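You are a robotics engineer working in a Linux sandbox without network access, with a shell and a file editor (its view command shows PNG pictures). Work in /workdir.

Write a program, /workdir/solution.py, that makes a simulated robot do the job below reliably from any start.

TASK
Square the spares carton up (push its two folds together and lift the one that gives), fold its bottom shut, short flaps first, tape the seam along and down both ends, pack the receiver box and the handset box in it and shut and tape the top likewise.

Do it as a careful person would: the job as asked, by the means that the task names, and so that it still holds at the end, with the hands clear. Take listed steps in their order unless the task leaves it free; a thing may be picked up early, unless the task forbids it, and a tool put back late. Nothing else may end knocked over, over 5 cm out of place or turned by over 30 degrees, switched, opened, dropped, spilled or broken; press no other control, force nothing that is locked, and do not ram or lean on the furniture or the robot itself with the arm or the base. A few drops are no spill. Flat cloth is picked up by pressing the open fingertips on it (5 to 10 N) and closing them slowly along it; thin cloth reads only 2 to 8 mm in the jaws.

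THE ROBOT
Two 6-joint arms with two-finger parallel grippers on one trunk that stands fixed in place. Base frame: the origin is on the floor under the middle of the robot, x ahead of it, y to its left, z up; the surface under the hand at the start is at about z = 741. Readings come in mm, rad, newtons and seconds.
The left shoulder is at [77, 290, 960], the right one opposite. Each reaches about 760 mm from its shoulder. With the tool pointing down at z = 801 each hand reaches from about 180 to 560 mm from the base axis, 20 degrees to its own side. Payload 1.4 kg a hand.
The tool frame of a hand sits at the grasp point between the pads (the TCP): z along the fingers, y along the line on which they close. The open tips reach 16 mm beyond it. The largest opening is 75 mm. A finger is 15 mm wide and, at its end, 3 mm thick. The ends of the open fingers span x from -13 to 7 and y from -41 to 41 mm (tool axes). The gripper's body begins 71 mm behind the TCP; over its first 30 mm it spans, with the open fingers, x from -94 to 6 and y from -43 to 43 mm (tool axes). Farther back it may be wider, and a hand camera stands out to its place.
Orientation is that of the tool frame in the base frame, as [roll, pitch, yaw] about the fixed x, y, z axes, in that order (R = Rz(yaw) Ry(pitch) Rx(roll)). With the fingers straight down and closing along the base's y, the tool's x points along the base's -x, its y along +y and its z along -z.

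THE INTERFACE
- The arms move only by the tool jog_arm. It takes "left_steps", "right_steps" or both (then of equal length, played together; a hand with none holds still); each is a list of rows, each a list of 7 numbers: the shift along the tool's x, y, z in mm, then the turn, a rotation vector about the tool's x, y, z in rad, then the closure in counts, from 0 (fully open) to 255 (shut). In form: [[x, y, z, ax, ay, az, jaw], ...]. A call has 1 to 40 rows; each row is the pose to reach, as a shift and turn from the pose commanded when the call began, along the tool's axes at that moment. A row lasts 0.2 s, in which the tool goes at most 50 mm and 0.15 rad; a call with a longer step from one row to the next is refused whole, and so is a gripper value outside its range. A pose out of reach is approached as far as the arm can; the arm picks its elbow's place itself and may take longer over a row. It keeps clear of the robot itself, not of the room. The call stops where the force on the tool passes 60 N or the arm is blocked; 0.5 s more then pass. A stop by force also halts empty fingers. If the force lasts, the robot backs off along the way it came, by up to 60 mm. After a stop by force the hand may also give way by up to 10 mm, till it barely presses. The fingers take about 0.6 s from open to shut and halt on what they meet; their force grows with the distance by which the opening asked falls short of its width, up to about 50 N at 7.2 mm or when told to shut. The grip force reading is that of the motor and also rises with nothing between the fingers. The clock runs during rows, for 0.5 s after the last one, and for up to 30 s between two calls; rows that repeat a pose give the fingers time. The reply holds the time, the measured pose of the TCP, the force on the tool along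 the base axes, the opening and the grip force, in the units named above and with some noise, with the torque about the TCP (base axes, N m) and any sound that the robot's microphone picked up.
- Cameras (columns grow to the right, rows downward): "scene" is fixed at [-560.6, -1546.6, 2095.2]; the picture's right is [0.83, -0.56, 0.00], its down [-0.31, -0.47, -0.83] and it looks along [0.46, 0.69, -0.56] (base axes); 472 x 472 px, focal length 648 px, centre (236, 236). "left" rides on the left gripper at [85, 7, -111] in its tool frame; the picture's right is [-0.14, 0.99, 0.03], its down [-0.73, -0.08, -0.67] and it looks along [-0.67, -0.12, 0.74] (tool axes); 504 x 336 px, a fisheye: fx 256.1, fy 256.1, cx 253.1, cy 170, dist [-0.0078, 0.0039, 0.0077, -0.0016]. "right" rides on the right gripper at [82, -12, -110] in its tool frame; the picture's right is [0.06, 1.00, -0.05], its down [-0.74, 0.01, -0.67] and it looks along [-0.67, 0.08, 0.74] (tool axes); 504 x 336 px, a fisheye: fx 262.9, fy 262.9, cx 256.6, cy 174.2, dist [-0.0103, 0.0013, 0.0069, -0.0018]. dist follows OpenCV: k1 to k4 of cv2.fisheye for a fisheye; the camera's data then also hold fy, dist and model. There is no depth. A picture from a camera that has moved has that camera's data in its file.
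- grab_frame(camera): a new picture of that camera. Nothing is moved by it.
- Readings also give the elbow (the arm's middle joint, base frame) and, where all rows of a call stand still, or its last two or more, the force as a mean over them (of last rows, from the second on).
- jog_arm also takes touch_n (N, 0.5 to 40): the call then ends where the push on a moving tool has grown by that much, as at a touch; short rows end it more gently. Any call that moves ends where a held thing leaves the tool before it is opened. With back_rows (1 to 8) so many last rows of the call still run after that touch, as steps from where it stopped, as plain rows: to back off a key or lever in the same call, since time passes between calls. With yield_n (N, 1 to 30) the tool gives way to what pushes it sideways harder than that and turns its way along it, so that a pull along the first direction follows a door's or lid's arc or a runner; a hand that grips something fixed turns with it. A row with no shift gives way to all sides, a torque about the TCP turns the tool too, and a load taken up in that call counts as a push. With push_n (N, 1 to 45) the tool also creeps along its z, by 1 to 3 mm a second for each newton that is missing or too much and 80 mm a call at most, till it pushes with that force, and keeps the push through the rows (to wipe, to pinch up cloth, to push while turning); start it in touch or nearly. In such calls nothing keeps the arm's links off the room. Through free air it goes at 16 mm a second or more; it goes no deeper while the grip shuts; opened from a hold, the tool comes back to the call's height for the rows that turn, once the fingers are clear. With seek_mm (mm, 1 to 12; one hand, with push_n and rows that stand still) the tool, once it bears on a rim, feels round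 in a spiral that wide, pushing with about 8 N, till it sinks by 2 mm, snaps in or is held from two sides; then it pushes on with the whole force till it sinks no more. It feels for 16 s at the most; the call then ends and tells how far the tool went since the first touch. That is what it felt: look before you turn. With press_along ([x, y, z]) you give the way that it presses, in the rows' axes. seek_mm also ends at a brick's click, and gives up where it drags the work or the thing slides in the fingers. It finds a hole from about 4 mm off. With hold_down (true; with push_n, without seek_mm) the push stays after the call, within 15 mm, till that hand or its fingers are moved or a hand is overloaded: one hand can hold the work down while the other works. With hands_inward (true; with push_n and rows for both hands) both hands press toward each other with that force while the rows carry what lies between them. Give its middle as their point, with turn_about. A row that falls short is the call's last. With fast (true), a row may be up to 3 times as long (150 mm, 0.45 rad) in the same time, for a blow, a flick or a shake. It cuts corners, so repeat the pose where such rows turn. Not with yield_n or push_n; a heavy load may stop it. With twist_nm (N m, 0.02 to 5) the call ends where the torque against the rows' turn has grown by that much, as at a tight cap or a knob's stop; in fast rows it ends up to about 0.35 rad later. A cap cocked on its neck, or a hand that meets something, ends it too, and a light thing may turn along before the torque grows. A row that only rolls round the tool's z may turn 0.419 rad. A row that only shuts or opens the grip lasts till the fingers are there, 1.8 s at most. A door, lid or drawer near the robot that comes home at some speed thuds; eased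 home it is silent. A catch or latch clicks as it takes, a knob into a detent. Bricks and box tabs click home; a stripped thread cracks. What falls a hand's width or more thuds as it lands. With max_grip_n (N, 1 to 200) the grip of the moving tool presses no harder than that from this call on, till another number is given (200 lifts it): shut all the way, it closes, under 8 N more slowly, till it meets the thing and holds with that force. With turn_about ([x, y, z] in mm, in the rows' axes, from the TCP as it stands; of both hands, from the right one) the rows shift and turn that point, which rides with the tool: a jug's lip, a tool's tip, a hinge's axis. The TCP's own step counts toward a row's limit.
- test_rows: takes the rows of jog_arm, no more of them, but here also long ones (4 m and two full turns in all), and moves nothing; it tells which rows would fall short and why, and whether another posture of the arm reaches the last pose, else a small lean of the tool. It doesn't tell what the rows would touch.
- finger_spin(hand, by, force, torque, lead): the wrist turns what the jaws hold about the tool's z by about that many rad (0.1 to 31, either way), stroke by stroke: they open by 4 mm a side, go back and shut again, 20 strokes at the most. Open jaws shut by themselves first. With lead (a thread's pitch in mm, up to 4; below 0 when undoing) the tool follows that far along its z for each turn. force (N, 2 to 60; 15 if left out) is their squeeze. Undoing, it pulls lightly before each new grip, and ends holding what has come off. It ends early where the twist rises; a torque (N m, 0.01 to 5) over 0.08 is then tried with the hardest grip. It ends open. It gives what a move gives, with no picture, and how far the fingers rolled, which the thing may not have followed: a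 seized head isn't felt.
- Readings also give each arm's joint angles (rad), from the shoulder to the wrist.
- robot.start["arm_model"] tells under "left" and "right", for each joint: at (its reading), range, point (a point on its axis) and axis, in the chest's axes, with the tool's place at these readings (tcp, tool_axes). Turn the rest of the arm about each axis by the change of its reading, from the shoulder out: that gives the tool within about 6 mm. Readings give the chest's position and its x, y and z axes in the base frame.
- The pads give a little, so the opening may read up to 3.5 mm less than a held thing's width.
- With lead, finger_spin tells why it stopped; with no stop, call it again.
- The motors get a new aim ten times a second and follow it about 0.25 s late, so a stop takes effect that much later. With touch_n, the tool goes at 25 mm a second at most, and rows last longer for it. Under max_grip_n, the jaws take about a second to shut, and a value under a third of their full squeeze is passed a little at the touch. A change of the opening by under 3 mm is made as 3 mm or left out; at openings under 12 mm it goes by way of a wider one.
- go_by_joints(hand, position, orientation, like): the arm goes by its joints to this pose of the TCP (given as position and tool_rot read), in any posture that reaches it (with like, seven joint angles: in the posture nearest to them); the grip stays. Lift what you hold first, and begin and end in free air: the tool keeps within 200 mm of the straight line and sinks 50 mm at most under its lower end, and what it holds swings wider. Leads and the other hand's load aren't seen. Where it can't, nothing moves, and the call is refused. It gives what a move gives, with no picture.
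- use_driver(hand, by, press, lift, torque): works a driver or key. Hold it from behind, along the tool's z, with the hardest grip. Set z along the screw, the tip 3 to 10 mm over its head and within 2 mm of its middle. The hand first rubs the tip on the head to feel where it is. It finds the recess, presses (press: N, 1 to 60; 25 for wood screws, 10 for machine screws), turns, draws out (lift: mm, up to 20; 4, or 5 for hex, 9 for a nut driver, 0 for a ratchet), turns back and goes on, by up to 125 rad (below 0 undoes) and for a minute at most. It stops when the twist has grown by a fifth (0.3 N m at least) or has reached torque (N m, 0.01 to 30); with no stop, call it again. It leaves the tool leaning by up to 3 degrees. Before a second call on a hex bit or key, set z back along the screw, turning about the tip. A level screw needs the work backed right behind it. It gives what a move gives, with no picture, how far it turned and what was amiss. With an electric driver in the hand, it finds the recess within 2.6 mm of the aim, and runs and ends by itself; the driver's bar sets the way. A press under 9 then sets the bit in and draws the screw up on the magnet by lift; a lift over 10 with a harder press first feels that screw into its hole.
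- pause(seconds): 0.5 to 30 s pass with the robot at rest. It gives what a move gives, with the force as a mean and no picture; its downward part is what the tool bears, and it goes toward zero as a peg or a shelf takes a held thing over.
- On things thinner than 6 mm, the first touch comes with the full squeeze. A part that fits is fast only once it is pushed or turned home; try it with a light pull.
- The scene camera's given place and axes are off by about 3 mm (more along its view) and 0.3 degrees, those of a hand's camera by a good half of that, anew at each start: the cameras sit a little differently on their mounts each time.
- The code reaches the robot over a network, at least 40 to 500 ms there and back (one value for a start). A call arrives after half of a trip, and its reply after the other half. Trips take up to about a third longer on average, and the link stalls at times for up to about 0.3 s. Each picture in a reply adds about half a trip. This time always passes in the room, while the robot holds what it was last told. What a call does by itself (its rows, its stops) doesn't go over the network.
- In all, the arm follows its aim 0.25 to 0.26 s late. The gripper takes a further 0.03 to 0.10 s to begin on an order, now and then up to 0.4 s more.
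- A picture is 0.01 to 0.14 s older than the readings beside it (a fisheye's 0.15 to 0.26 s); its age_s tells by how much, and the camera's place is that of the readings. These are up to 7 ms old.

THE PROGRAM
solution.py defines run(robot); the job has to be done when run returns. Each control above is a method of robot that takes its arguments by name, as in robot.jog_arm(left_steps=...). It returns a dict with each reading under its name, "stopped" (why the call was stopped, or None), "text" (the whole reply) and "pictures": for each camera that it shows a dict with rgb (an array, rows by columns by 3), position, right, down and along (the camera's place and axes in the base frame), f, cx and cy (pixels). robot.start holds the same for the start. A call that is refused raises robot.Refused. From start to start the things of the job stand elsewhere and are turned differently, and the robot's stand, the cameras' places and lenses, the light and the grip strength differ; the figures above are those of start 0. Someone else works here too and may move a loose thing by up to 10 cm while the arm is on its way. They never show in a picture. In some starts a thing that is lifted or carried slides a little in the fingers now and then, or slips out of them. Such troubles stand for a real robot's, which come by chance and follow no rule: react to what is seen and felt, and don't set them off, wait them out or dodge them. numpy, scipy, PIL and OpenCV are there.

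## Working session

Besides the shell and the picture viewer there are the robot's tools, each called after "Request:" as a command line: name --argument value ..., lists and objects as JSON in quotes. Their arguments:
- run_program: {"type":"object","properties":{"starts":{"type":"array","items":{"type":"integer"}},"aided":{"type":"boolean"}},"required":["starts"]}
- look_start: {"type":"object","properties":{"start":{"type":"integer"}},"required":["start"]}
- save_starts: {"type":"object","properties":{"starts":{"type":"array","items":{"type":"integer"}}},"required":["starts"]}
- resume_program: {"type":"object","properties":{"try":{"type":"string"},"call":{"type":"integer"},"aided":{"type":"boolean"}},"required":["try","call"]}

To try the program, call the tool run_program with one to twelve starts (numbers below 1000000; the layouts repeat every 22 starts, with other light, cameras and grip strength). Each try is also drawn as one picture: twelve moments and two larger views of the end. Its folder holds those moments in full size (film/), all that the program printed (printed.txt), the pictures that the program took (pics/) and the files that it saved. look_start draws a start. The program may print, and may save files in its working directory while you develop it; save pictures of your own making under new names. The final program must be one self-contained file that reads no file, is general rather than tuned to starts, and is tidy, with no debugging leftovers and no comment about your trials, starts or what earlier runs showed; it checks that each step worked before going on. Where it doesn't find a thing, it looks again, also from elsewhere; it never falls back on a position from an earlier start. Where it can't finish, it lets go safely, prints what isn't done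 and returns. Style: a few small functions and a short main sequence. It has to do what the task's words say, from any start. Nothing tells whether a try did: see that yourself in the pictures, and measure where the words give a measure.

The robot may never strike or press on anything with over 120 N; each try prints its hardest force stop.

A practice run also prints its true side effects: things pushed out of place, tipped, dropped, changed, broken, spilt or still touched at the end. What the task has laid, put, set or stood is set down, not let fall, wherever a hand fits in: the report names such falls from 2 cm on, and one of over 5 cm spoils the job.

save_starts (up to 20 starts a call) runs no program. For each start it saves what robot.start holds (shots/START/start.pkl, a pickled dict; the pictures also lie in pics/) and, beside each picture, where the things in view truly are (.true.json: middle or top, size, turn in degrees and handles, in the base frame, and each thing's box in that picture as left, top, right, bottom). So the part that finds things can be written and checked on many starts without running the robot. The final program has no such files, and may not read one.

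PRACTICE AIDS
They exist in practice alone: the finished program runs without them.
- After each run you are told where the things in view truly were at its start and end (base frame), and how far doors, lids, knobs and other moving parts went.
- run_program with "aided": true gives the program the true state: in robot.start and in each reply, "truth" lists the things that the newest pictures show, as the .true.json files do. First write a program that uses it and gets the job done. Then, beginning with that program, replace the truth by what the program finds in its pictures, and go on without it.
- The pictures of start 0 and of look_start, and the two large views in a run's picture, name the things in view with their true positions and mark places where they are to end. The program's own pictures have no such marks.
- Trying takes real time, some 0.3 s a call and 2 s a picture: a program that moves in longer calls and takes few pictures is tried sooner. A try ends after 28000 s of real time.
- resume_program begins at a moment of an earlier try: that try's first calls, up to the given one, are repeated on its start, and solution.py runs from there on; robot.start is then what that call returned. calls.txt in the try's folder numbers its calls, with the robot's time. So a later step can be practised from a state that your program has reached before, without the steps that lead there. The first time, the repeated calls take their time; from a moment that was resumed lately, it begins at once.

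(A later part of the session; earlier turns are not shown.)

```bash
cd /workdir && cat dev/find.py dev/dev.py; cat dev/show.sh dev/sum.sh dev/go.sh dev/all.sh dev/m.py dev/m_all.py dev/lib.py dev/ed.py
```

```text
CELL = 5
BENCH = np.dstack(np.meshgrid(np.arange(150.0, 900, CELL), np.arange(-950.0, 700, CELL), [0.0], indexing="ij"))


def tints(view):
    """How red, how blue and how bright each pixel is, on a log scale."""
    red, green, blue = np.log(cv2.GaussianBlur(view.rgb.astype(np.float32), (0, 0), 0.7) + 4).transpose(2, 0, 1)
    return np.dstack([red - green, blue - green, np.maximum(green, np.maximum(red, blue))])


def mosaic(views, image, points):
    """For each of a grid of points, the median of what the views' images show there."""
    shown = []
    for view in views:
        hidden = (view.sample(~view.on_fingers(view.grid), points) < 0.99) | (unit(points - view.p)[..., 2] > -0.4)
        values = np.atleast_3d(view.sample(image(view), points))
        shown.append(np.ma.array(values, mask=np.broadcast_to(hidden[..., None], values.shape)))
    return np.ma.median(np.ma.stack(shown), axis=0).filled(np.nan).squeeze()


class Colours:
    """Tells things by their tint against the table's. Each test gives an image from -1 (no) to 1 (yes)."""

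    def __init__(self, views, height):
        self.table, self.warmth = {}, {}
        for side in ("left", "right"):
            cells = mosaic([view for view in views if view.side == side], tints, BENCH + height * Z)
            cells = cells[(abs(BENCH[..., 0] - 500) < 140) & (abs(BENCH[..., 1] + 150) < 480) & np.isfinite(cells[..., 0])]
            warmth = cells[:, 0] - cells[:, 1]
            low = np.percentile(warmth, 30)
            self.table[side] = np.median(cells[warmth < low + 0.15], 0)
            self.warmth[side] = np.median(warmth[warmth > low + 0.3]) - self.table[side] @ [1, -1, 0]

    def of(self, view):
        """Red and blue against the table's, warmth against the card's, and whether it is not the dark robot."""
        red, blue, bright = (tints(view) - self.table[view.side]).transpose(2, 0, 1)
        warm = (red - blue) / self.warmth[view.side]
        return red, blue, warm, (bright > -0.6) | (red < 0.05) | (warm > 0.7) | (warm < -0.4)

    def card(self, view):
        _, _, warm, lit = self.of(view)
        return lit * np.clip(4 * (warm - 0.5), -1, 1)

    def blue(self, view):
        red, blue, _, lit = self.of(view)
        return lit * np.clip(8 * np.minimum(blue - 0.2, blue - red - 0.08), -1, 1)

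    def box(self, view):
        red, blue, warm, lit = self.of(view)
        return lit * np.clip(np.minimum(20 * (np.maximum(red, blue) - 0.1), 4 * (0.6 - warm)), -1, 1)

    def bare(self, view):
        red, blue, _, lit = self.of(view)
        return lit * np.clip(20 * (0.09 - np.maximum(abs(red), abs(blue))), -1, 1)


def block(xs, ys, zs):
    return np.array(list(itertools.product(xs, ys, zs)), float)


def disc(x, y, radius, zs):
    return np.array([[x, y, z] + radius * heading(a) for a in range(0, 360, 20) for z in zs])


def placed(solids, x, y, z, yaw):
    return [solid @ turn(Z, -yaw) + [x, y, z] for solid in solids]


def fit(views, colour, shape, guess, spread):
    """The values, within `spread` of `guess`, for which the convex solids of `shape` best cover this colour.

    Also gives how clearly (up to 1) the colour ends at their outline.
    """
    middle, half = np.vstack(shape(*guess)).mean(0), 320
    views = [view for view in views if (abs(view.pixels(middle) - view.centre) < 1.2 * view.centre).all()] or views
    views = sorted(views, key=lambda view: np.linalg.norm(middle - view.p))[:10]
    grid = np.dstack([*np.indices((2 * half, 2 * half))[::-1] - half, np.full((2 * half, 2 * half), half)])
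    axes = [tool_axes(middle - view.p, view.R[:, 1]) for view in views]
    images = [view.sample(colour(view), view.p + grid @ R.T) for view, R in zip(views, axes)]

    def covers(x):
        solids = shape(*x)
        for view, R, image in zip(views, axes, images):
            ahead = [(solid - view.p) @ R for solid in solids]
            corners = [np.int32(16 * half * (1 + d[:, :2] / np.maximum(d[:, 2:], 20))) for d in ahead]
            left, top, wide, high = np.array(cv2.boundingRect(np.vstack(corners))) // 16
            left, top = np.clip([left - 7, top - 7], 0, 2 * half - 1)
            part = image[top:top + high + 16, left:left + wide + 16]
            mask = np.zeros(part.shape, np.uint8)
            for points in corners:
                cv2.fillConvexPoly(mask, cv2.convexHull(points - np.int32([16 * left, 16 * top])), 1, shift=4)
            yield part, mask

    best = differential_evolution(lambda x: -sum((part * mask).sum() for part, mask in covers(x)),
                                  np.c_[np.subtract(guess, spread), np.add(guess, spread)], x0=guess,
                                  popsize=10, maxiter=80, tol=0, atol=2, polish=False, seed=0).x
    votes = []
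    for part, mask in covers(best):
        depth = cv2.distanceTransform(mask, cv2.DIST_L2, 3) - cv2.distanceTransform(1 - mask, cv2.DIST_L2, 3)
        votes += list((part * np.sign(depth))[abs(abs(depth) - 4.5) < 2])
    return best, np.sum(votes) / (np.abs(votes).sum() + 200)


def footprint(solids, yaw, margin=0):
    """The cells round their origin that lie within this margin of the solids."""
    beside = np.ones((121, 121), np.uint8)
    for solid in placed(solids, 0, 0, 0, yaw):
        cv2.fillConvexPoly(beside, cv2.convexHull(np.int32(solid[:, 1::-1] / CELL + 60.5)), 0)
    return np.float32(cv2.distanceTransform(beside, cv2.DIST_L2, 3) <= margin / CELL)


def cuboid(length, width, height):
    return [block((-length / 2, length / 2), (-width / 2, width / 2), (0, height))]


class Thing:
    """Something on the table: convex solids of a named colour, the rest of it, and their origin and heading.

    What can be carried has a point to grip it by, the force (N) for that grip and a weight (N).
    """

    def __init__(self, rig, name, colour, solids, rest=(), grip=(0, 0, 30), force=12, weight=1.7):
        self.rig, self.name, self.colour, self.solids, self.rest = rig, name, colour, solids, list(rest)
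        self.p, self.yaw, self.grip, self.force, self.weight = 0 * Z, 0, grip, force, weight

    @property
    def across(self):
        return np.ptp(self.solids[0][:, 1])

    @property
    def spot(self):
        return np.array([*self.p[:2], self.yaw])

    def is_at(self, spot, mm=30, deg=10):
        return np.linalg.norm(self.p[:2] - spot[:2]) < mm and abs(wrap(self.yaw - spot[2])) < deg

    def at(self, x=0, y=0, z=0):
        return self.p + turn(Z, self.yaw) @ [x, y, z]

    def put_at(self, spot):
        self.p, self.yaw = np.array([*spot[:2], self.rig.table]), spot[2]

    def covers(self, margin):
        """The cells of the bench within this margin of the thing."""
        origin = np.float32(abs(BENCH - self.p + 1e-6)[..., :2].max(-1) < CELL / 2)
        return cv2.filter2D(origin, -1, footprint(self.solids + self.rest, self.yaw + 180, margin), borderType=0) > 0.5

    def shows(self, view):
        """The test of its colour, undecided where the other things are and, for the low things, off the table."""
        image = np.float32(getattr(self.rig.colours, self.colour)(view))
        if self is not self.rig.carton:
            rays = view.rays(view.grid) @ view.R.T
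            points = view.p + rays * (self.rig.table - view.p[2]) / np.minimum(rays[..., 2:], -0.01)
            image *= cv2.remap(self.rig.top, np.float32((points - BENCH[0, 0])[..., 1::-1] / CELL), None, cv2.INTER_LINEAR)
        for other in set(self.rig.things) - {self}:
            for solid in placed(other.solids + other.rest, *other.p, other.yaw) * (other is not self.rig.carton):
                if (unit(solid - view.p) @ view.R[:, 2] > 0.2).all():
                    cv2.fillConvexPoly(image, cv2.convexHull(np.int32(view.pixels(solid))), 0)
        return image

    def search(self, views):
        """Put it roughly where its colour has its outline and the rest of it is brown, away from the other things."""
        points = BENCH + (self.rig.table + 0.7 * np.vstack(self.solids)[:, 2].max()) * Z
        own, brown = cells = np.nan_to_num([mosaic(views, getattr(self.rig.colours, colour), points)
                                            for colour in (self.colour, "card")]).clip(0) * self.rig.top
        for other in set(self.rig.things) - {self}:
            cells[:, other.covers(15)] = 0

        def score(yaw):
            inner, near, far = (footprint(self.solids, yaw, margin) for margin in (0, 25, 45))
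            return cv2.filter2D(own, -1, inner + near - far) + cv2.filter2D(brown, -1, footprint(self.rest, yaw) / 3)

        scores = np.array([score(yaw) for yaw in range(0, 360, 5)])
        step, row, column = np.unravel_index(scores.argmax(), scores.shape)
        self.p, self.yaw = BENCH[row, column] + self.rig.table * Z, wrap(5 * step)

    def locate(self, views, within=(30, 30, 15), shape=None, sizes=(), spread=()):
        """Fit its place and heading, and the sizes of `shape`, to the views. Gives the sizes, or None if unclear."""
        shape = shape or (lambda: self.solids)
        (x, y, yaw, *sizes), self.clarity = fit(
            views, self.shows, lambda x, y, yaw, *sizes: placed(shape(*sizes), x, y, self.rig.table, yaw),
            [*self.p[:2], self.yaw, *sizes], [*within, *spread])
        if self.clarity < 0.5 or (abs(self.p[:2] - [x, y]) > 0.93 * within[0]).any():
            return None
        self.p, self.yaw, self.solids = np.array([x, y, self.rig.table]), yaw, shape(*sizes)
        return sizes


BOX, BOX_SPREAD = (126, 46, 40), (28, 20, 20)
HANDLE_AND_HUB = [block((-154, -26), (-28, -6), (12, 46)), disc(36, 8.5, 35.5, (52, 55))]
ROLL_AND_NOSE = [disc(36, 8.5, 54, (0, 58)), block((20, 153), (-62, -20), (0, 58))]
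ROLLER, GUN_GRIP = np.array([142, -51, 29]), (-50, -17, 26)


def table_top(rig, views):
    """Which cells of the bench lie on the table (1) and which beside it (0)."""
    bare = np.uint8(mosaic(views, rig.colours.bare, BENCH + rig.table * Z) > 0)
    patches, _ = cv2.findContours(cv2.erode(bare, np.ones((3, 3))), cv2.RETR_EXTERNAL, cv2.CHAIN_APPROX_SIMPLE)
    return cv2.fillConvexPoly(np.float32(0 * bare), cv2.convexHull(max(patches, key=cv2.contourArea)), 1)


def measure(rig, thing, views):
    """Whether the views show the thing clearly. A box, which may lie on any long face, is sized anew."""
    size = (cuboid, BOX, BOX_SPREAD) if thing in rig.boxes else ()
    return thing.locate(views, (30, 30, 15), *size) is not None


def find_things(rig):
    """Find the table, the carton, the tape gun and the boxes."""
    views, rig.table = survey(rig), 741
    rig.colours = Colours(views, rig.table)
    rig.top = table_top(rig, views)
    rig.things = carton, rig.gun, *rig.boxes = [
        Thing(rig, "carton", "card", cuboid(340, 241, 9)),
        Thing(rig, "tape gun", "blue", HANDLE_AND_HUB, ROLL_AND_NOSE, GUN_GRIP, 200, 4),
        Thing(rig, "box", "box", cuboid(*BOX)), Thing(rig, "box", "box", cuboid(*BOX))]
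    rig.carton = carton
    carton.search(views)
    rig.table = fit(views, rig.colours.card, lambda *x: placed(carton.solids, *x), [*carton.p, carton.yaw], [20, 20, 20, 8])[0][2]
    rig.top = table_top(rig, views)
    for thing in rig.things:
        thing.search(views)
    for thing in rig.things + rig.boxes:
        check(measure(rig, thing, views), f"the {thing.name} is not to be seen")
        thing.home = thing.spot
    # The slits between the upper flaps lie nearer to the fold that stays down.
    across = np.r_[-115:-55:3, 55:115:3]
    points = np.array([[carton.at(along, y, 9) for y in across] for along in np.r_[-40:-20, 20:40]])
    near, far = np.nanmean(mosaic(views, tints, points)[..., 2], axis=1).reshape(2, -1).min(1)
    carton.yaw = wrap(carton.yaw + 180 * (far < near))
    rig.boxes.sort(key=lambda box: np.nanmean(mosaic(views, tints, BENCH[box.covers(0)][None] + box.at(z=30) * Z) @ [0, -2, 1]))
    rig.boxes[0].name, rig.boxes[1].name = "receiver box", "handset box"


# ---------------- dev only ----------------
import pickle, base64, builtins, traceback
np.set_printoptions(precision=1, suppress=True, linewidth=250)
_f = open('log.txt', 'w')
def log(*a): _f.write(' '.join(map(str, a)) + '\n'); _f.flush()
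def _short(n): return n.replace('spares carton', 'c').replace(' flap', '').replace(' bottom', 'B').replace(' top', 'T').replace(' wall','W').replace('c ','').replace('front','f').replace('back','b').replace('left','l').replace('right','r')
def felt(self):
    joints = self.joints(self.aim)
    per_newton = np.transpose([give(self.shoulder, joints, self.aim.tip, axis) for axis in (X, Y, Z)])
    return self.aim.push + np.linalg.lstsq(per_newton, joints - self.joints_now(), rcond=None)[0]
Hand.felt = felt
def print(*a): log("PRINT", *a)
class Spy:
    def __init__(s, robot, n=0):
        s.r, s.n, s.start, s.Refused, s.rig = robot, n, robot.start, robot.Refused, None
        s.T = {t['name']: t for t in robot.start.get('truth', [])}; s.states = {}; s.rec = []
    def __getattr__(s, name):
        def call(**kw):
            r = getattr(s.r, name)(**kw); s.n += 1
            s.T.update({t['name']: t for t in r.get('truth', [])})
            s.rec.append((s.n, name, {k: v for k, v in r.items() if k != 'pictures'}, {c: {k: v for k, v in p.items() if k != 'rgb'} for c, p in r.get('pictures', {}).items()}))
            who = [f.name for f in traceback.extract_stack()[:-1] if f.name not in ('play', 'move', 'swing', '__init__', '<listcomp>', 'look', 'grasp', 'stroke')][-1]
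            o = [f'#{s.n} {who[:12]}', kw.get('camera', '%.0f' % r.get('time', 0))]
            if s.rig is not None:
                if 'left_position' in r:
                    s.rig.state = r
                    for h in (s.rig.left, s.rig.right):
                        if h.side + '_steps' in kw:
                            a = h.now(); o += [h.side[0].upper(), h.aim.tip.round(), 'e', (a.tip - h.aim.tip).round().astype(int), 'w%.0f' % h.width()] + (['f', h.felt().round().astype(int)] if abs(h.felt()).max() > 2 else [])
                s.snap()
            ex = ' | '.join(l for l in r['text'].split('\n') if not l.startswith(('time:', 'left_', 'right_', 'chest ', 'right joints allow', 'left joints allow', 'taken')))
            if ex: o += ['TEXT', ex]
            if name != 'grab_frame': log(*o)
            t = sorted(f"{_short(t['name'])}={t['now']:.0f}" for t in r.get('truth', []) if 'now' in t and abs(t['now']) > 2 and not (abs(t['now'] - 90) < 1 and 'top' not in t['name']) and 'back wall' not in t['name'])
            t += [f"{t['name'][:3]}{[int(x) for x in t['centre']]}y{t.get('yaw',0):.0f}t{t.get('tilt','')}" for t in r.get('truth', []) if t['name'] in SHOW]
            if t and t != s.__dict__.get('_t'): log('        ', *t); s._t = t
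            return r
        return call
    def snap(s):
        rig = s.rig; robot, state = rig.robot, rig.state
        rig.robot, rig.state = None, {k: v for k, v in state.items() if k not in ('pictures', 'truth', 'text')}
        s.states[s.n] = _dumps(rig); rig.robot, rig.state = robot, state
SHOW = ['spares carton']
import io
class _P(pickle.Pickler):
    def persistent_id(s, o):
        return o.__name__ if isinstance(o, type) and globals().get(o.__name__) is o and o.__module__ == __name__ else None
class _U(pickle.Unpickler):
    def persistent_load(s, n): return globals()[n]
def _dumps(o):
    b = io.BytesIO(); _P(b).dump(o); return b.getvalue()
def keep(name, o): open(name + '.pk', 'wb').write(_dumps(o))
def run(robot):
    spy = Spy(robot, RESUME_N)
    try:
        if RESUME:
            rig = _U(io.BytesIO(base64.b64decode(RESUME))).load(); rig.robot = spy
        else:
            rig = Rig(spy)
        spy.rig = rig
        main(rig)
    except Exception:
        log(traceback.format_exc())
    if spy.rig is not None: spy.snap()
    pickle.dump(spy.states, open('states.pkl', 'wb')); pickle.dump(spy.rec, open('rec.pkl', 'wb'))
def true_carton(T):
    """centre of the walls' box and yaw from the truth"""
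    W = [T.get('spares carton' + n) for n in (' left wall', ' right wall')]
    a, b = (np.array(w['centre']) for w in W); return (a + b) / 2, bearing(b - a)
def report(rig, thing):
    T = rig.robot.T
    try:
        if thing.name == 'carton': c, yaw = true_carton(T)
        else: t = T[thing.name.replace('tape', 'blue tape')]; c, yaw = t['centre'], t['yaw']
        log('   SEEN', thing.name, thing.p[:2], '%.1f' % thing.yaw, 'err', (thing.p - c)[:2], '%.1f' % wrap(thing.yaw - yaw, 180), 'clarity %.2f' % thing.clarity)
    except (KeyError, TypeError): log('   SEEN', thing.name, thing.p[:2], '%.1f' % thing.yaw, 'clarity %.2f' % thing.clarity)
_locate = Thing.locate
def _loc(self, views, within=(30, 30, 15), shape=None, sizes=(), spread=()):
    if DRY:
        if shape: self.solids = shape(*sizes)
        return list(sizes)
    r = _locate(self, views, within, shape, sizes, spread); report(self.rig, self)
    if r: log('   SIZES', np.array(r))
    if len(views) < 5:
        I = []
        for v in views:
            im = v.rgb.copy()
            for s in placed(self.solids, *self.p, self.yaw):
                P = np.vstack([np.linspace(a, b, 12) for a in s for b in s])
                cv2.polylines(im, [cv2.convexHull(np.int32(v.pixels(P) * 16))], True, (255, 0, 0), 1, cv2.LINE_AA, 4)
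            I.append(im)
        cv2.imwrite('fit_%03d.png' % self.rig.robot.n, np.hstack(I)[..., ::-1])
    return r
Thing.locate = _loc
DRY = False
_check = check
def check(holds, trouble):
    if not DRY: _check(holds, trouble)
def peek(rig, c='scene'): rig.robot.grab_frame(camera=c)
def tr(rig):
    if DRY or not rig.robot.T: return
    t = rig.robot.T['blue tape gun']; c = np.array(t['centre']); h = np.array(t['handles'][0]) - c; a = rig.right.now()
    G = a.R @ HAND_ON_GUN.T; e = np.cross(unit(G @ [-94, -17, 0]), unit(h)); p = c + spin(e) @ G @ [142, -51, 0]
    t = rig.robot.T['spares carton']; C = turn(Z, t['yaw'])
    log('   ROLLER in carton', ((p - t['centre']) @ C - 70 * Y * (1 if t['centre'][2] > 825 else -1))[:2].round(), 'z %.0f' % (p[2] - t['centre'][2] - 53), 'in gun', ((p - a.p) @ G - ROLLER + GUN_GRIP).round())
TROUBLES = [7]
def print(*a):
    log("PRINT", *a)
    log('WHERE', *[f'{f.name}:{f.line[:60]}' for f in traceback.extract_tb(__import__('sys').exc_info()[2]) if f.name not in ("check", "move", "play")][1:])
    TROUBLES[0] -= 1
    if TROUBLES[0] < 0: raise RuntimeError('enough')
_let_go = let_go
def let_go(rig): peek(rig); _let_go(rig)
_rih = seat_of_gun
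def seat_of_gun(rig):
    if DRY: return 0 * Z
    r = _rih(rig); log('   SEAT', r); return r
def job(rig, first=0):
    for name in list(JOB)[first:]:
        log('==', name); JOB[name](rig)
    peek(rig); log('DONE')
LAYOUTS = [[463, -87], [530, -70], [493, -110], [496, -247], [360, -103], [544, -252], [492, -257], [390, -77], [463, -204], [450, -85], [491, -192], [513, -141], [524, -95], [424, -281], [425, -78], [449, -185], [378, -114], [468, -112], [400, -87], [430, 17], [493, -108], [469, -154]]
def layout(rig):
    c = [t['centre'][:2] for t in rig.robot.start.get('truth', []) if t['name'] == 'spares carton']
    return np.linalg.norm(np.subtract(LAYOUTS, c), axis=1).argmin() if c else None
def inject(trouble, nth=1):
    """make the nth check with this text fail"""
    global check
    old, seen = check, []
    def check(holds, text):
        if trouble in text: seen.append(1)
        old(holds and not (trouble in text and len(seen) == nth), text)
#!/bin/bash
# show.sh run_prefix from to : log lines of these calls
cd /workdir; R=$(ls -d runs/$1* | head -1); awk -v a=$2 -v b=$3 '/^Traceback/{exit} /^#/{n=substr($1,2)+0} n>=a&&n<=b' $R/log.txt | sed 's/\. / /g; s/\.\]/]/g; s/  */ /g; s/\[ /[/g; s/, /,/g' | python3 -c "
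import sys
old=set()
for l in sys.stdin:
    w=l.split()
    if l[0]==' ' and w and not w[0].isupper():
        n=[x for x in w if x not in old]; old=set(w)
        if n: print('   ',*n)
    else: print(l.rstrip()[:200])"
#!/bin/bash
# sum.sh [run]: outcome of each try of a run
cd /workdir; N=${1:-$(ls runs | tail -1 | cut -d_ -f1)}; date
for R in runs/${N}_*; do echo "--- $R $(grep '^#' $R/log.txt | tail -1 | cut -d' ' -f1-3)"; awk '/^#/{c=$1} /^(PRINT|WHERE|DONE|[A-Za-z]*Error)/{print c, $0} /TEXT/{t=$0; sub(/.*TEXT/,"",t); if (t !~ /^ heard: (rip|snap|, )*$/) print $1,$2,t}' $R/log.txt | cut -c1-260; done
#!/bin/bash
# go.sh run call [dry tweaks]: build dev/m.py for a resume; spoil solution.py if the dry run fails
cd /workdir; python3 dev/build.py m.py $1 $2 || echo "fail (" > solution.py
O=$(python3 dev/dry.py "$@" 2>&1); if [ -n "$O" ]; then grep -E "line .* in|Trouble|Error" /tmp/dry/log.txt | tail -n 7; echo "$O" | tail -n 1; cp solution.py /tmp/dry/solution.py; echo "fail (" > solution.py; fi
cat /tmp/dry/warn.txt
#!/bin/bash
# build the whole job with logging (no dry run)
cd /workdir; python3 dev/build.py ${1:-m_all.py} && python3 -m pyflakes solution.py 2>/dev/null | grep -i undefined; true
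def main(rig):
    TROUBLES[0]=0
    attempt(rig, move_gun, GUN_SPOT); tidy_up(rig); log('DONE')
SHOW[:]=['blue tape gun']
_grasp=grasp
def grasp(rig,hand,force):
    peek(rig,'right'); _grasp(rig,hand,force); peek(rig,'right')
def main(rig): job(rig)
SHOW+=['receiver box','handset box','blue tape gun']
"""all parts as one module, for offline tests"""
import os,sys,pickle,glob,time
for _p in open('/workdir/dev/PARTS').read().split(): exec(compile(open('/workdir/dev/'+_p).read(),'/workdir/dev/'+_p,'exec'))
np.set_printoptions(precision=1,suppress=True,linewidth=220)
def save(f,rgb): cv2.imwrite(f,np.ascontiguousarray(rgb[...,::-1]))
def sheet(I,cols,f='/workdir/v/a.png'):
    I=[np.dstack([i]*3) if i.ndim==2 else i for i in I]; I=I+[0*I[0]]*(-len(I)%cols); save(f,np.vstack([np.hstack(I[i:i+cols]) for i in range(0,len(I),cols)]).astype(np.uint8))
class _U(pickle.Unpickler):
    def persistent_load(s, n): return globals()[n]
def kept(f): return _U(open(glob.glob(f if f[0]=='/' else '/workdir/runs/'+f)[0],'rb')).load()
import io
def rundir(run): return sorted(glob.glob(f'/workdir/runs/{run}*'))[0]
def rig_at(run,n,_c={}):
    d=rundir(run)
    if d not in _c: _c[d]=pickle.load(open(d+'/states.pkl','rb'))
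    return _U(io.BytesIO(_c[d][n])).load()
def views_of(run):
    """{call: View} with .T (truth so far) and .rig"""
    d=rundir(run); out={}; T={}; files={s:[f for f in sorted(glob.glob(f'{d}/pics/*_{s}.png'),key=lambda f:int(f.split('/')[-1].split('_')[0]))] for s in('left','right')}
    rec=pickle.load(open(d+'/rec.pkl','rb'))
    for s in files: k=sum(s in p for *_,p in rec); files[s]=files[s][len(files[s])-k:]
    for n,name,r,p in rec:
        T={**T,**{t['name']:t for t in r.get('truth',[])}}
        for s in files:
            if s in p:
                p[s]['rgb']=cv2.imread(files[s].pop(0))[...,::-1].copy(); rig=rig_at(run,n)
                rig.robot=type('F',(),dict(grab_frame=lambda self,camera:dict(pictures=p)))(); v=out[n]=View(getattr(rig,s)); v.T=T; rig.robot=None; v.rig=rig
    return out
def surveyed(run,n=None):
    """calibrated survey views, truth, rig"""
    V=views_of(run); vs=list(V.values())[:2*len(SURVEY)]; rig=rig_at(run,n or list(V)[2*len(SURVEY)-1]+1)
    for v in vs: v.correct(getattr(rig,v.side))
    return vs,vs[-1].T,rig
def sub(f,*pairs):
    f='/workdir/dev/'+f; s=open(f).read()
    for a,b in zip(pairs[::2],pairs[1::2]):
        assert s.count(a)==1,(a,s.count(a)); s=s.replace(a,b)
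    open(f,'w').write(s)
def between(f,a,b,new):
    f='/workdir/dev/'+f; s=open(f).read(); assert s.count(a)==1,(a,s.count(a)); i=s.index(a); j=s.index(b,i+1) if b else len(s)
    open(f,'w').write(s[:i]+new+s[j:])
```

```bash
cd /workdir; bash dev/show.sh 091_start25 228 245; echo ======; bash dev/show.sh 091_start50 140 160
```

```text
#232 see_carton 630 L [430 207 1279] e [0 0 -3] w0 R [429 -175 1276] e [2 -1 -2] w0
 SEEN carton [464.8 -98.8] -38.0 err [-4.2 -1.3] -5.2 clarity 0.98
#235 shove 638 L [430 17 945] e [-1 0 -1] w75 R [500 -215 945] e [0 0 -2] w75
    rB=92 spa[424,-159,866]y-35t90 rec[676,316,762]y2t0 han[503,319,759]y-177t0 blu[488,-550,773]y50t0
#236 shove 646 L [463 108 945] e [-1 0 -1] w75 R [407 -128 945] e [-1 0 0] w75
    spa[367,-71,866]y-59t90
#237 see_carton 654 L [430 207 1279] e [1 0 0] w0 R [429 -175 1276] e [0 2 -2] w0
 SEEN carton [430.6 -32 ] -61.6 err [1.1 2.5] -2.1 clarity 0.97
#240 shove 663 L [368 84 945] e [0 1 0] w75 R [493 -148 945] e [0 1 -3] w75
    blu[488,-550,773]y50t0
#241 shove 670 L [435 122 945] e [0 0 -1] w75 R [435 -142 945] e [0 -2 -1] w75 TEXT heard: thud
    spa[345,-25,6]y-126t0
#242 see_carton 678 L [430 207 1279] e [0 0 1] w0 R [429 -175 1276] e [0 1 0] w0
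 SEEN carton [435 -10] -90.0 err [5.5 24.5] -30.5 clarity -0.01
#245 see_carton 682 L [376 267 1322] e [-1 1 -2] w0 R [374 -235 1319] e [0 0 -2] w0
 SEEN carton [435 -10] -90.0 err [5.5 24.5] -30.5 clarity -0.12
PRINT Trouble: the carton does not look as it should.
WHERE slide:see_carton(rig) see_carton:raise Trouble("the carton does not look as it should")
======
#140 push_folds 366 L [411 237 751] e [0 0 -2] w0 R [422 71 855] e [5 -5 9] w70 f [-1 4 -10]
    lW=135 rW=135 rec[638,352,752]y3t0 han[479,330,749]y3t0
#141 push_folds 370 R [420 91 837] e [8 -21 21] w70 f [-2 10 -15]
#142 push_folds 374 R [427 -10 880] e [1 15 23] w70 f [0 -1 -5]
    lW=108 rW=108
#143 push_folds 377 L [411 247 886] e [-1 1 -3] w0 R [429 -50 940] e [0 3 1] w70
#144 see_carton 382 L [444 217 1277] e [0 1 1] w0 R [446 -165 1276] e [-4 0 2] w0
 SEEN carton [428.6 1.4] -85.7 err [2.6 5.4] -2.5 clarity 0.97
 SIZES [90.9]
#147 see_carton 386 L [444 217 1277] e [0 1 1] w0 R [446 -165 1276] e [-4 0 2] w0
 SEEN carton [428.5 1.1] -86.1 err [2.5 5.1] -2.9 clarity 0.97
 SIZES [0]
#150 roll_over 393 L [372 182 945] e [0 0 -3] w0 R [397 -185 945] e [-3 0 0] w0
    blu[503,-544,762]y52t0
#151 roll_over 395 L [376 132 815] e [-1 0 -1] w0 R [394 -136 815] e [-4 0 -1] w0
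#152 roll_over 397 L [378 102 815] e [2 2 0] w0 R [392 -106 815] e [0 -3 -2] w0 f [0 2 0]
#153 roll_over 406 L [426 94 919] e [-2 -1 -2] w0 f [0 -6 0] R [427 -114 919] e [2 -1 -1] w0 f [1 7 1]
    lW=73 rW=73
#154 roll_over 408 L [467 94 899] e [-3 1 6] w0 f [1 -7 -2] R [467 -114 899] e [3 -1 11] w0 f [0 6 -2]
    bT=6 lW=77 rW=77
#155 roll_over 411 L [467 124 899] e [1 0 -1] w0 R [467 -144 899] e [1 0 1] w0
    fB=3 lW=81 rW=81
#156 roll_over 413 L [467 174 979] e [-1 0 -1] w0 R [467 -194 979] e [1 -1 3] w0
#157 see_carton 417 L [444 217 1277] e [-3 -1 0] w0 R [446 -165 1276] e [-2 1 3] w0
    spa[249,-23,762]y-90t42
 SEEN carton [460 -10] -90.0 err [163.5 21.5] 0.3 clarity 0.23
#160 see_carton 422 L [389 277 1320] e [-1 0 -2] w0 R [391 -225 1319] e [-3 1 -2] w0
 SEEN carton [460 -10] -90.0 err [163.5 21.5] 0.3 clarity 0.20
PRINT Trouble: the carton does not look as it should.
WHERE tumble:check(turned(),"the carton has not rolled over") turned:return see_carton(rig,lambda share: cuboid(206,depth + sha see_carton:raise Trouble("the carton does not look as it should")
```

```bash
cd /workdir && bash dev/show.sh 091_start70 290 362
```

```text
#290 lay_in 757 L [468 -24 976] e [2 -1 5] w50
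    bT=5 lT=-33 lW=92 rT=-39 rW=92 spa[536,-13,788]y-89t90 rec[470,-34,975]y89t15 han[416,435,750]y-180t0
#291 lay_in 760 L [468 -24 836] e [2 0 5] w50
    rec[470,-29,831]y90t3
#292 lay_in 762 L [424 -25 824] e [0 -2 7] w50 f [0 0 -2]
    bT=4 spa[528,-18,798]y-91t94 rec[423,-31,821]y90t11
#293 lay_in 764 L [424 -25 775] e [3 -4 8] w50
    spa[530,-18,792]y-91t91 rec[426,-34,773]y90t11
#294 lay_in 765 L [424 -25 775] e [3 -4 6] w58
    lT=-32 spa[528,-18,796]y-91t93 rec[424,-35,762]y90t3
#295 lay_in 770 L [468 -24 976] e [1 0 5] w58
    spa[529,-15,788]y-90t90 rec[423,-34,760]y91t0
#296 see_carton 778 L [440 197 1275] e [1 1 0] w0 R [441 -185 1276] e [-1 1 1] w0
 SEEN carton [459.8 -15.9] -90.3 err [3.3 -2.9] -0.6 clarity 0.97
#301 see_carton 782 L [440 197 1275] e [1 1 0] w0 R [441 -185 1276] e [-1 1 1] w0
 SEEN carton [460 -16.1] -90.6 err [3.5 -3.1] -0.9 clarity 0.97
#306 take 789 L [358 437 902] e [-3 -1 -1] w75
    lW=92
 SEEN handset box [419.3 437.2] 0.1 err [3.3 2.2] 0.1 clarity 0.94
#308 take 791 L [404 437 879] e [2 1 1] w75
#309 take 794 L [419 437 766] e [1 1 0] w75
#310 take 797 L [419 437 766] e [1 0 -2] w47
    han[416,434,750]y-180t0
#311 lay_in 800 L [419 437 976] e [2 0 1] w47
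    han[414,434,963]y-180t0
#312 see_carton 803 R [441 -185 1276] e [-1 1 1] w0
 SEEN carton [459.4 -16 ] -91.1 err [2.9 -3 ] -1.3 clarity 0.94
#314 lay_in 808 L [459 -26 976] e [-1 -1 5] w47
    rW=92 han[459,-30,968]y88t15
#315 lay_in 811 L [459 -26 836] e [1 0 6] w47
    han[461,-25,829]y89t3
#316 lay_in 812 L [503 -27 824] e [-2 0 3] w47
    spa[531,-15,788]y-90t87 rec[425,-34,766]y91t3 han[504,-27,815]y90t15
#317 lay_in 814 L [503 -27 775] e [-3 -1 12] w47 f [3 -1 -4]
    spa[532,-16,788]y-91t88 rec[426,-33,764]y90t2 han[503,-28,776]y89t15
#318 lay_in 816 L [503 -27 775] e [-3 -2 12] w55 f [3 -1 -4]
    rT=-40 spa[538,-19,788]y-93t90 rec[430,-30,760]y87t0 han[508,-28,758]y89t0
#319 lay_in 821 L [459 -26 976] e [0 0 -2] w55
    rT=-39
#320 see_carton 828 L [440 197 1275] e [0 2 0] w0 R [441 -185 1276] e [-1 1 1] w0
 SEEN carton [471.1 -14.8] -94.0 err [4.6 -2.8] -0.4 clarity 0.95
== shutting and taping the top
#325 see_carton 832 L [440 197 1275] e [0 2 0] w0 R [441 -185 1276] e [-1 1 1] w0
 SEEN carton [469.1 -14.7] -93.7 err [2.6 -2.7] -0.0 clarity 0.95
 SIZES [-37 9.7 -0.5]
#328 fold_short_f 844 L [480 154 964] e [-3 0 -3] w56 R [458 -183 964] e [-1 -1 0] w56
    bT=4 lW=92 rW=92 blu[478,-546,765]y48t0
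#329 fold_short_f 846 L [479 144 878] e [0 0 -2] w56 R [459 -173 878] e [-3 -3 -1] w56
#330 fold_short_f 853 L [472 31 838] e [-1 76 1] w56 f [3 -16 -15] R [466 -61 838] e [-11 -73 1] w56 f [4 17 -16]
    lT=2 rT=3 spa[538,-19,788]y-91t90 rec[431,-35,760]y90t0 han[508,-30,757]y92t0
#331 overfold 856 R [465 -76 831] e [-9 -42 -4] w56 f [6 17 -14]
    rT=-8
#332 overfold 860 L [473 50 798] e [1 88 72] w56 f [1 -9 -21]
#333 overfold 861 L [473 50 798] e [1 88 72] w56 f [1 -9 -21]
#334 overfold 866 L [472 35 838] e [1 67 7] w56 f [2 -15 -10]
    rT=-9
#335 overfold 867 R [465 -77 838] e [-9 -42 -10] w56 f [5 16 -7]
#336 overfold 870 L [473 47 831] e [6 44 -3] w56 f [2 -15 -12]
    lT=-7
#337 overfold 876 R [465 -79 798] e [-7 -90 71] w56 f [2 9 -23]
    rT=3 han[508,-29,757]y92t0
#338 overfold 877 R [465 -79 798] e [-7 -90 70] w56 f [2 9 -23]
#339 overfold 882 R [466 -65 838] e [-7 -64 6] w56 f [3 16 -11]
    lT=-8
#340 overfold 884 L [473 47 838] e [7 44 -10] w56 f [2 -14 -5]
#341 overfold 886 R [465 -76 831] e [-2 -42 -3] w56 f [5 17 -13]
    rT=-7
#342 overfold 892 L [473 50 798] e [8 90 72] w56 f [0 -9 -21]
    lT=2 rT=-9
#343 overfold 893 L [473 50 798] e [7 90 71] w56 f [0 -9 -21]
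#344 overfold 898 L [472 35 838] e [6 68 4] w56 f [1 -15 -9]
#345 overfold 900 R [465 -77 838] e [-2 -43 -9] w56 f [4 16 -6]
    han[508,-30,757]y92t0
#346 overfold 902 L [473 47 831] e [9 43 -2] w56 f [2 -15 -11]
    lT=-7 han[508,-29,757]y92t0
#347 overfold 908 R [465 -79 798] e [-2 -92 71] w56 f [1 9 -23]
    lT=-8 rT=3
#348 overfold 909 R [465 -79 798] e [-2 -92 71] w56 f [2 9 -23]
#349 overfold 914 R [466 -65 838] e [-2 -65 5] w56 f [3 16 -10]
#350 overfold 916 L [473 47 838] e [9 44 -9] w56 f [2 -14 -5]
    spa[539,-19,788]y-91t90
#351 overfold 918 R [465 -76 831] e [1 -42 -2] w56 f [4 16 -13]
    rT=-7
#352 overfold 925 L [473 50 798] e [9 92 71] w56 f [1 -10 -21]
    lT=2 rT=-9
#353 overfold 926 L [473 50 798] e [9 92 71] w56 f [1 -10 -21]
#354 overfold 930 L [472 35 838] e [8 67 5] w56 f [1 -15 -9]
#355 overfold 932 R [465 -77 838] e [1 -42 -9] w56 f [3 15 -6]
    rec[432,-35,760]y90t0 han[508,-30,757]y92t0
#356 overfold 934 L [473 47 831] e [11 44 -2] w56 f [2 -15 -11]
    lT=-7
#357 overfold 941 R [465 -79 798] e [1 -90 71] w56 f [1 9 -23]
    lT=-8 rT=3 rec[431,-35,760]y90t0 han[508,-29,757]y92t0
#358 overfold 942 R [465 -79 798] e [1 -90 71] w56 f [1 9 -23]
    han[508,-30,757]y92t0
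#359 overfold 947 R [466 -65 838] e [-1 -64 6] w56 f [3 15 -10]
    han[508,-29,757]y92t0
#360 overfold 948 L [473 47 838] e [11 44 -9] w56 f [1 -14 -5]
#361 fold_short_f 950 L [473 47 878] e [13 51 -42] w56 f [-2 -8 4] R [466 -65 878] e [-2 -45 -6] w56 f [1 9 -4]
    lT=2 spa[538,-18,806]y-92t90 rec[430,-35,781]y89t7 han[507,-32,777]y91t7
#362 fold_short_f 951 L [477 109 964] e [1 2 -2] w56 R [461 -138 964] e [0 -1 0] w56
    lT=-8 rT=-9 spa[497,-13,788]y-90t90 rec[389,-28,760]y89t0 han[464,-22,757]y92t0
PRINT Trouble: the short flaps stick.
WHERE fold_three_flaps:fold_short_flaps(rig,top) fold_short_flaps:check(not to_do,"the short flaps stick")
```

```bash
cd /workdir && for r in runs/090_* runs/091_*; do echo "== $r"; awk '/^#/{c=$1" "$2} /^ +[a-z]/{ if (c ~ /roll_over/) {s=""; for(i=1;i<=NF;i++) if ($i ~ /^(bT|fT|lT|rT|lW)=/) s=s" "$i; printf "%s:%s |", substr(c,1,4), s}}END{print ""}' $r/log.txt | cut -c1-420; done
```

```text
== runs/090_start10
#137: lW=91 |#139: |#140: lW=77 |#257: lW=87 |#259: lW=87 |#260: lW=87 |#261: lW=87 |#262: lW=87 |#270: lW=87 |#271: lW=87 |#272: lW=87 |#273: lW=87 |#274: lW=87 |#275: lW=87 |#276: lW=87 |
== runs/090_start21
#248: lW=91 |#251: fT=2 lW=91 |#252: lW=92 |#363: lW=87 |#365: lW=87 |#366: lW=87 |#367: lW=87 |#368: lW=87 |#369: lW=87 |#376: lW=87 |#378: lW=87 |#379: lW=87 |#380: lW=87 |#381: lW=87 |
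== runs/090_start25
#128: lW=88 |#130: lW=87 |#131: lW=81 |#132: fT=5 lW=81 |#133: lW=81 |#344: lW=91 |#346: lW=91 |#347: bT=8 lW=91 |#348: bT=7 lW=91 |#349: lW=91 |#357: lW=91 |#359: lW=91 |#360: lW=91 |#361: lW=91 |#362: lW=91 |
== runs/090_start44
#128: lW=91 |#130: |#131: lW=82 |#248: |#250: |#251: |#252: |#253: |#254: |#261: |#263: |#264: |#265: |#266: |
== runs/090_start46
#133: |#135: |#136: |#138: lW=89 |#249: lW=87 |#251: lW=87 |#252: lW=87 |#253: lW=87 |#254: lW=87 |#255: lW=87 |#262: lW=87 |#264: lW=87 |#265: lW=87 |#266: lW=87 |#267: lW=87 |
== runs/090_start49
#309: lW=91 |#311: |#312: fT=2 lW=80 |#313: fT=6 lW=79 |#314: lW=79 |#503: lW=88 |#505: lW=88 |#506: lW=88 |#507: lW=88 |#508: lW=88 |#516: lW=88 |#518: lW=88 |#519: lW=88 |#520: lW=88 |#521: lW=88 |
== runs/090_start51
#127: lW=91 |#129: lW=91 |#130: lW=82 |#131: fT=5 lW=82 |#132: lW=82 |#133: lW=82 |#242: lW=87 |#244: lW=87 |#245: lW=87 |#246: lW=87 |#247: lW=87 |#255: lW=87 |#257: lW=87 |#258: lW=87 |#259: lW=87 |#260: lW=87 |
== runs/090_start53
#128: |#131: |#132: |#133: |#243: lW=87 |#245: lW=87 |#246: lW=87 |#247: lW=87 |#248: lW=87 |#256: lW=87 |#258: lW=87 |#259: lW=87 |#260: lW=87 |#261: lW=87 |
== runs/090_start55
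#127: |#130: lW=84 |#131: lW=83 |#247: lW=87 |#249: lW=87 |#250: lW=87 |#251: lW=87 |#252: lW=87 |#260: lW=87 |#262: lW=87 |#263: lW=87 |#264: lW=87 |#265: lW=87 |
== runs/090_start57
#144: |#147: lW=83 |#148: lW=82 |#259: lW=88 |#261: lW=88 |#262: lW=88 |#263: lW=88 |#264: lW=88 |#272: lW=88 |#274: lW=88 |#275: lW=88 |#276: lW=88 |#277: lW=88 |
== runs/090_start58
#127: |#247: |#250: |#251: |#252: |#260: |#262: |#263: |#264: |#265: |
== runs/090_start61
#185: lW=91 |#188: lW=86 |#189: lW=84 |#305: lW=87 |#307: lW=87 |#308: lW=87 |#309: lW=87 |#310: lW=87 |#311: lW=87 |#318: lW=87 |#321: lW=87 |#322: lW=87 |#323: lW=87 |
== runs/091_start21
#132: lW=91 |#137: |
== runs/091_start25
#128: lW=89 |#130: lW=87 |#131: lW=86 |#132: bT=4 lW=82 |#133: lW=80 |
== runs/091_start47
#128: lW=87 |#130: lW=86 |#131: lW=82 |#132: lW=78 |#133: lW=78 |#248: bT=4 lW=92 rT=-4 |#250: bT=4 lW=92 |#251: bT=4 lW=92 |#252: bT=4 lW=92 |#253: bT=4 lW=92 |#261: bT=4 lW=92 |#263: bT=4 lW=92 |#264: bT=4 lW=92 |#265: bT=4 lW=92 |#266: bT=4 lW=92 |
== runs/091_start50
#150: |#153: lW=73 |#154: bT=6 lW=77 |#155: lW=81 |
== runs/091_start60
#129: lW=91 |#131: |#133: bT=4 lW=92 |#134: lW=91 |#244: lW=87 |#246: lW=87 |#247: lW=87 |#248: lW=87 |#249: lW=87 |#250: lW=87 |#257: lW=87 |#259: lW=87 |#260: lW=87 |#261: lW=87 |#262: lW=87 |
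== runs/091_start64
#132: |#134: |#135: |#136: bT=4 lW=88 |#137: lW=87 |#248: lW=87 |#250: lW=87 |#251: lW=87 |#252: lW=87 |#253: lW=87 |#261: lW=87 |#264: lW=87 |#265: lW=87 |#266: lW=87 |
== runs/091_start67
#127: lW=91 |#129: lW=91 |#130: |#131: |#132: |#247: lW=87 |#249: lW=87 |#250: lW=87 |#251: lW=87 |#252: lW=87 |#260: lW=87 |#262: lW=87 |#263: lW=87 |#264: lW=87 |#265: lW=87 |
== runs/091_start70
#127: lW=86 |#130: lW=84 |#131: bT=2 lW=83 |#132: lW=83 |#242: bT=7 lW=92 |#244: bT=7 lW=92 |#245: bT=5 lW=92 |#246: bT=5 lW=92 |#247: bT=5 lW=92 |#255: bT=5 lW=92 |#258: bT=5 lW=92 |#259: bT=5 lW=92 |#260: bT=5 lW=92 |
== runs/091_start74
#127: lW=91 |#129: lW=91 |#130: |#131: |#132: |#317: lW=87 |#319: lW=87 |#320: lW=87 |#321: lW=87 |#322: lW=87 |#330: lW=87 |#332: lW=87 |#333: lW=87 |#334: lW=87 |#335: lW=87 |
== runs/091_start78
#127: |#130: lW=89 |#131: bT=2 lW=87 |#132: lW=86 |#243: |#246: |#247: |#248: |#249: |#256: |#259: |#260: |
== runs/091_start81
#185: lW=88 |#188: lW=86 |#189: bT=8 lW=86 |#190: lW=86 |#311: bT=6 lW=92 |#313: bT=6 lW=92 |#314: bT=5 lW=92 |#315: bT=5 lW=92 |#316: bT=5 lW=92 |#317: bT=5 lW=92 |#324: bT=5 lW=92 |#326: bT=5 lW=92 |#327: bT=5 lW=92 |#328: bT=5 lW=92 |#329: bT=5 lW=92 |
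== runs/091_start85
#127: lW=91 |#129: |#130: lW=87 |#131: lW=86 |#242: lW=87 |#244: lW=87 |#245: lW=87 |#246: lW=87 |#247: lW=87 |#255: lW=87 |#257: lW=87 |#258: lW=87 |#259: lW=87 |#260: lW=87 |
```

```bash
cd /workdir && ls runs/091_start50/ runs/091_start50/film runs/091_start25/film; grep -n "roll_over" runs/091_start70/log.txt | head -3; bash dev/show.sh 091_start25 205 236
```

```text
runs/091_start25/film:
00_0s.png
01_41s.png
02_72s.png
03_148s.png
04_197s.png
05_280s.png
06_377s.png
07_524s.png
08_654s.png
09_877s.png
10_998s.png
11_1105s.png

runs/091_start50/:
calls.txt
film
film.png
fit_053.png
fit_062.png
fit_065.png
fit_074.png
fit_077.png
fit_086.png
fit_089.png
fit_095.png
fit_098.png
fit_105.png
fit_108.png
fit_117.png
fit_120.png
fit_123.png
fit_126.png
fit_146.png
fit_149.png
fit_159.png
fit_162.png
fit_218.png
fit_221.png
fit_277.png
fit_280.png
fit_336.png
fit_339.png
fit_395.png
fit_398.png
log.txt
pics
printed.txt
rec.pkl
solution.py
states.pkl

runs/091_start50/film:
00_0s.png
01_39s.png
02_61s.png
03_97s.png
04_181s.png
05_227s.png
06_322s.png
07_406s.png
08_548s.png
09_749s.png
10_796s.png
11_919s.png
151:#127 roll_over 275 L [405. 207. 946.] e [-1  1 -1] w0 R [ 405. -161.  946.] e [-1  0 -1] w0
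153:#128 roll_over 278 L [405. 157. 816.] e [0 0 1] w0 R [ 405. -111.  816.] e [-2 -1 -2] w0
154:#129 roll_over 279 L [405. 127. 816.] e [ 0  1 -1] w0 R [405. -81. 816.] e [-1 -2 -2] w0
#206 lay_tape 541 R [556 -174 877] e [0 0 -3] w22
    rB=92 spa[425,-158,866]y-35t90 rec[676,316,762]y2t0 han[503,319,759]y-177t0 blu[619,-212,1011]y141t90
#207 lay_tape 544 L [418 -67 915] e [0 -1 8] w37 f [4 -3 -20] R [556 -174 877] e [-3 3 -4] w22 f [-4 2 1] TEXT heard: rip
    blu[616,-211,1009]y141t90
#208 lay_tape 545 R [556 -174 909] e [-4 1 -5] w22 f [-4 3 1] TEXT heard: rip
    blu[616,-211,1040]y143t90
 ROLLER in carton [117 0] z -12 in gun [-3 3 -6]
#209 lay_tape 548 L [418 -67 915] e [0 0 7] w37 f [0 -1 -20] R [560 -177 909] e [-5 3 -1] w22
    blu[619,-212,1044]y143t90
#210 lay_tape 552 R [535 -158 927] e [4 1 0] w22 f [-1 -1 -6] TEXT heard: rip
    blu[597,-196,1064]y136t91
 ROLLER in carton [96 5] z 10 in gun [-2 3 -5]
#211 lay_tape 555 R [481 -116 927] e [13 -7 1] w22 f [-1 1 -6] TEXT heard: rip
    lB=91 blu[547,-162,1066]y131t91
 ROLLER in carton [41 5] z 10 in gun [-1 4 -3]
#212 lay_tape 564 L [491 -58 915] e [2 -3 13] w0 f [1 -1 -19]
    blu[546,-162,1066]y132t91
#213 lay_tape 565 L [491 -58 915] e [1 -2 12] w0 f [1 -1 -22]
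#214 lay_tape 573 R [393 -47 927] e [2 -5 2] w22 f [-1 0 -5] TEXT heard: rip,rip,rip,rip,rip
    blu[323,-2,1049]y-36t90
 ROLLER in carton [-82 -3] z 10 in gun [3 3 5]
#215 lay_tape 577 R [372 -36 905] e [-1 6 2] w22
    blu[300,15,1031]y-35t91
#216 lay_tape 579 L [491 -58 915] e [1 -3 11] w0 f [-2 2 -22] R [372 -36 905] e [-1 6 2] w22 f [6 -3 -1] TEXT heard: rip
    blu[299,14,1031]y-34t92
#217 lay_tape 580 R [372 -36 873] e [-1 6 3] w22 f [6 -3 -1] TEXT heard: rip
    blu[300,15,999]y-34t91
 ROLLER in carton [-114 2] z -43 in gun [2 1 5]
#218 lay_tape 583 R [372 -36 873] e [-3 7 0] w22 f [6 -3 -1] TEXT heard: snap
    blu[337,-12,1020]y-34t91
 ROLLER in carton [-119 4] z -45 in gun [-0 1 3]
#219 lay_tape 585 L [491 -58 915] e [0 -4 11] w0 f [1 0 -22] R [369 -33 873] e [-2 4 1] w22 f [2 0 -2]
    spa[425,-159,866]y-35t90 blu[334,-11,1021]y-34t91
#220 lay_tape 590 L [491 -58 995] e [2 1 0] w0 R [349 -18 873] e [-2 -3 -5] w22
    spa[424,-159,866]y-35t90 blu[315,0,1013]y-36t90
#221 lay_tape 594 L [430 207 1279] e [0 0 -4] w0
#222 lay_tape 600 R [584 -196 975] e [-3 0 -1] w22
    blu[639,-238,1112]y128t92
#223 put 607 R [452 -595 1060] e [-3 -2 -2] w22
    blu[492,-552,1058]y41t19
#224 put 611 R [452 -595 766] e [-3 -1 1] w22
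    blu[488,-550,774]y50t1
#225 release 613 R [452 -595 768] e [-2 -1 3] w75
    blu[488,-550,773]y50t0
#226 release 616 R [450 -573 914] e [-1 1 -4] w75
    rB=92
#227 see_carton 622 L [430 207 1279] e [0 0 -3] w0 R [429 -175 1276] e [2 -1 -2] w0
    rB=92
 SEEN carton [464.9 -99.6] -37.4 err [-4.1 -2.1] -4.6 clarity 0.98
 SIZES [84.8 82.8 85.9]
== packing the boxes
#232 see_carton 630 L [430 207 1279] e [0 0 -3] w0 R [429 -175 1276] e [2 -1 -2] w0
 SEEN carton [464.8 -98.8] -38.0 err [-4.2 -1.3] -5.2 clarity 0.98
#235 shove 638 L [430 17 945] e [-1 0 -1] w75 R [500 -215 945] e [0 0 -2] w75
    blu[488,-550,773]y50t0
#236 shove 646 L [463 108 945] e [-1 0 -1] w75 R [407 -128 945] e [-1 0 0] w75
    spa[367,-71,866]y-59t90
```

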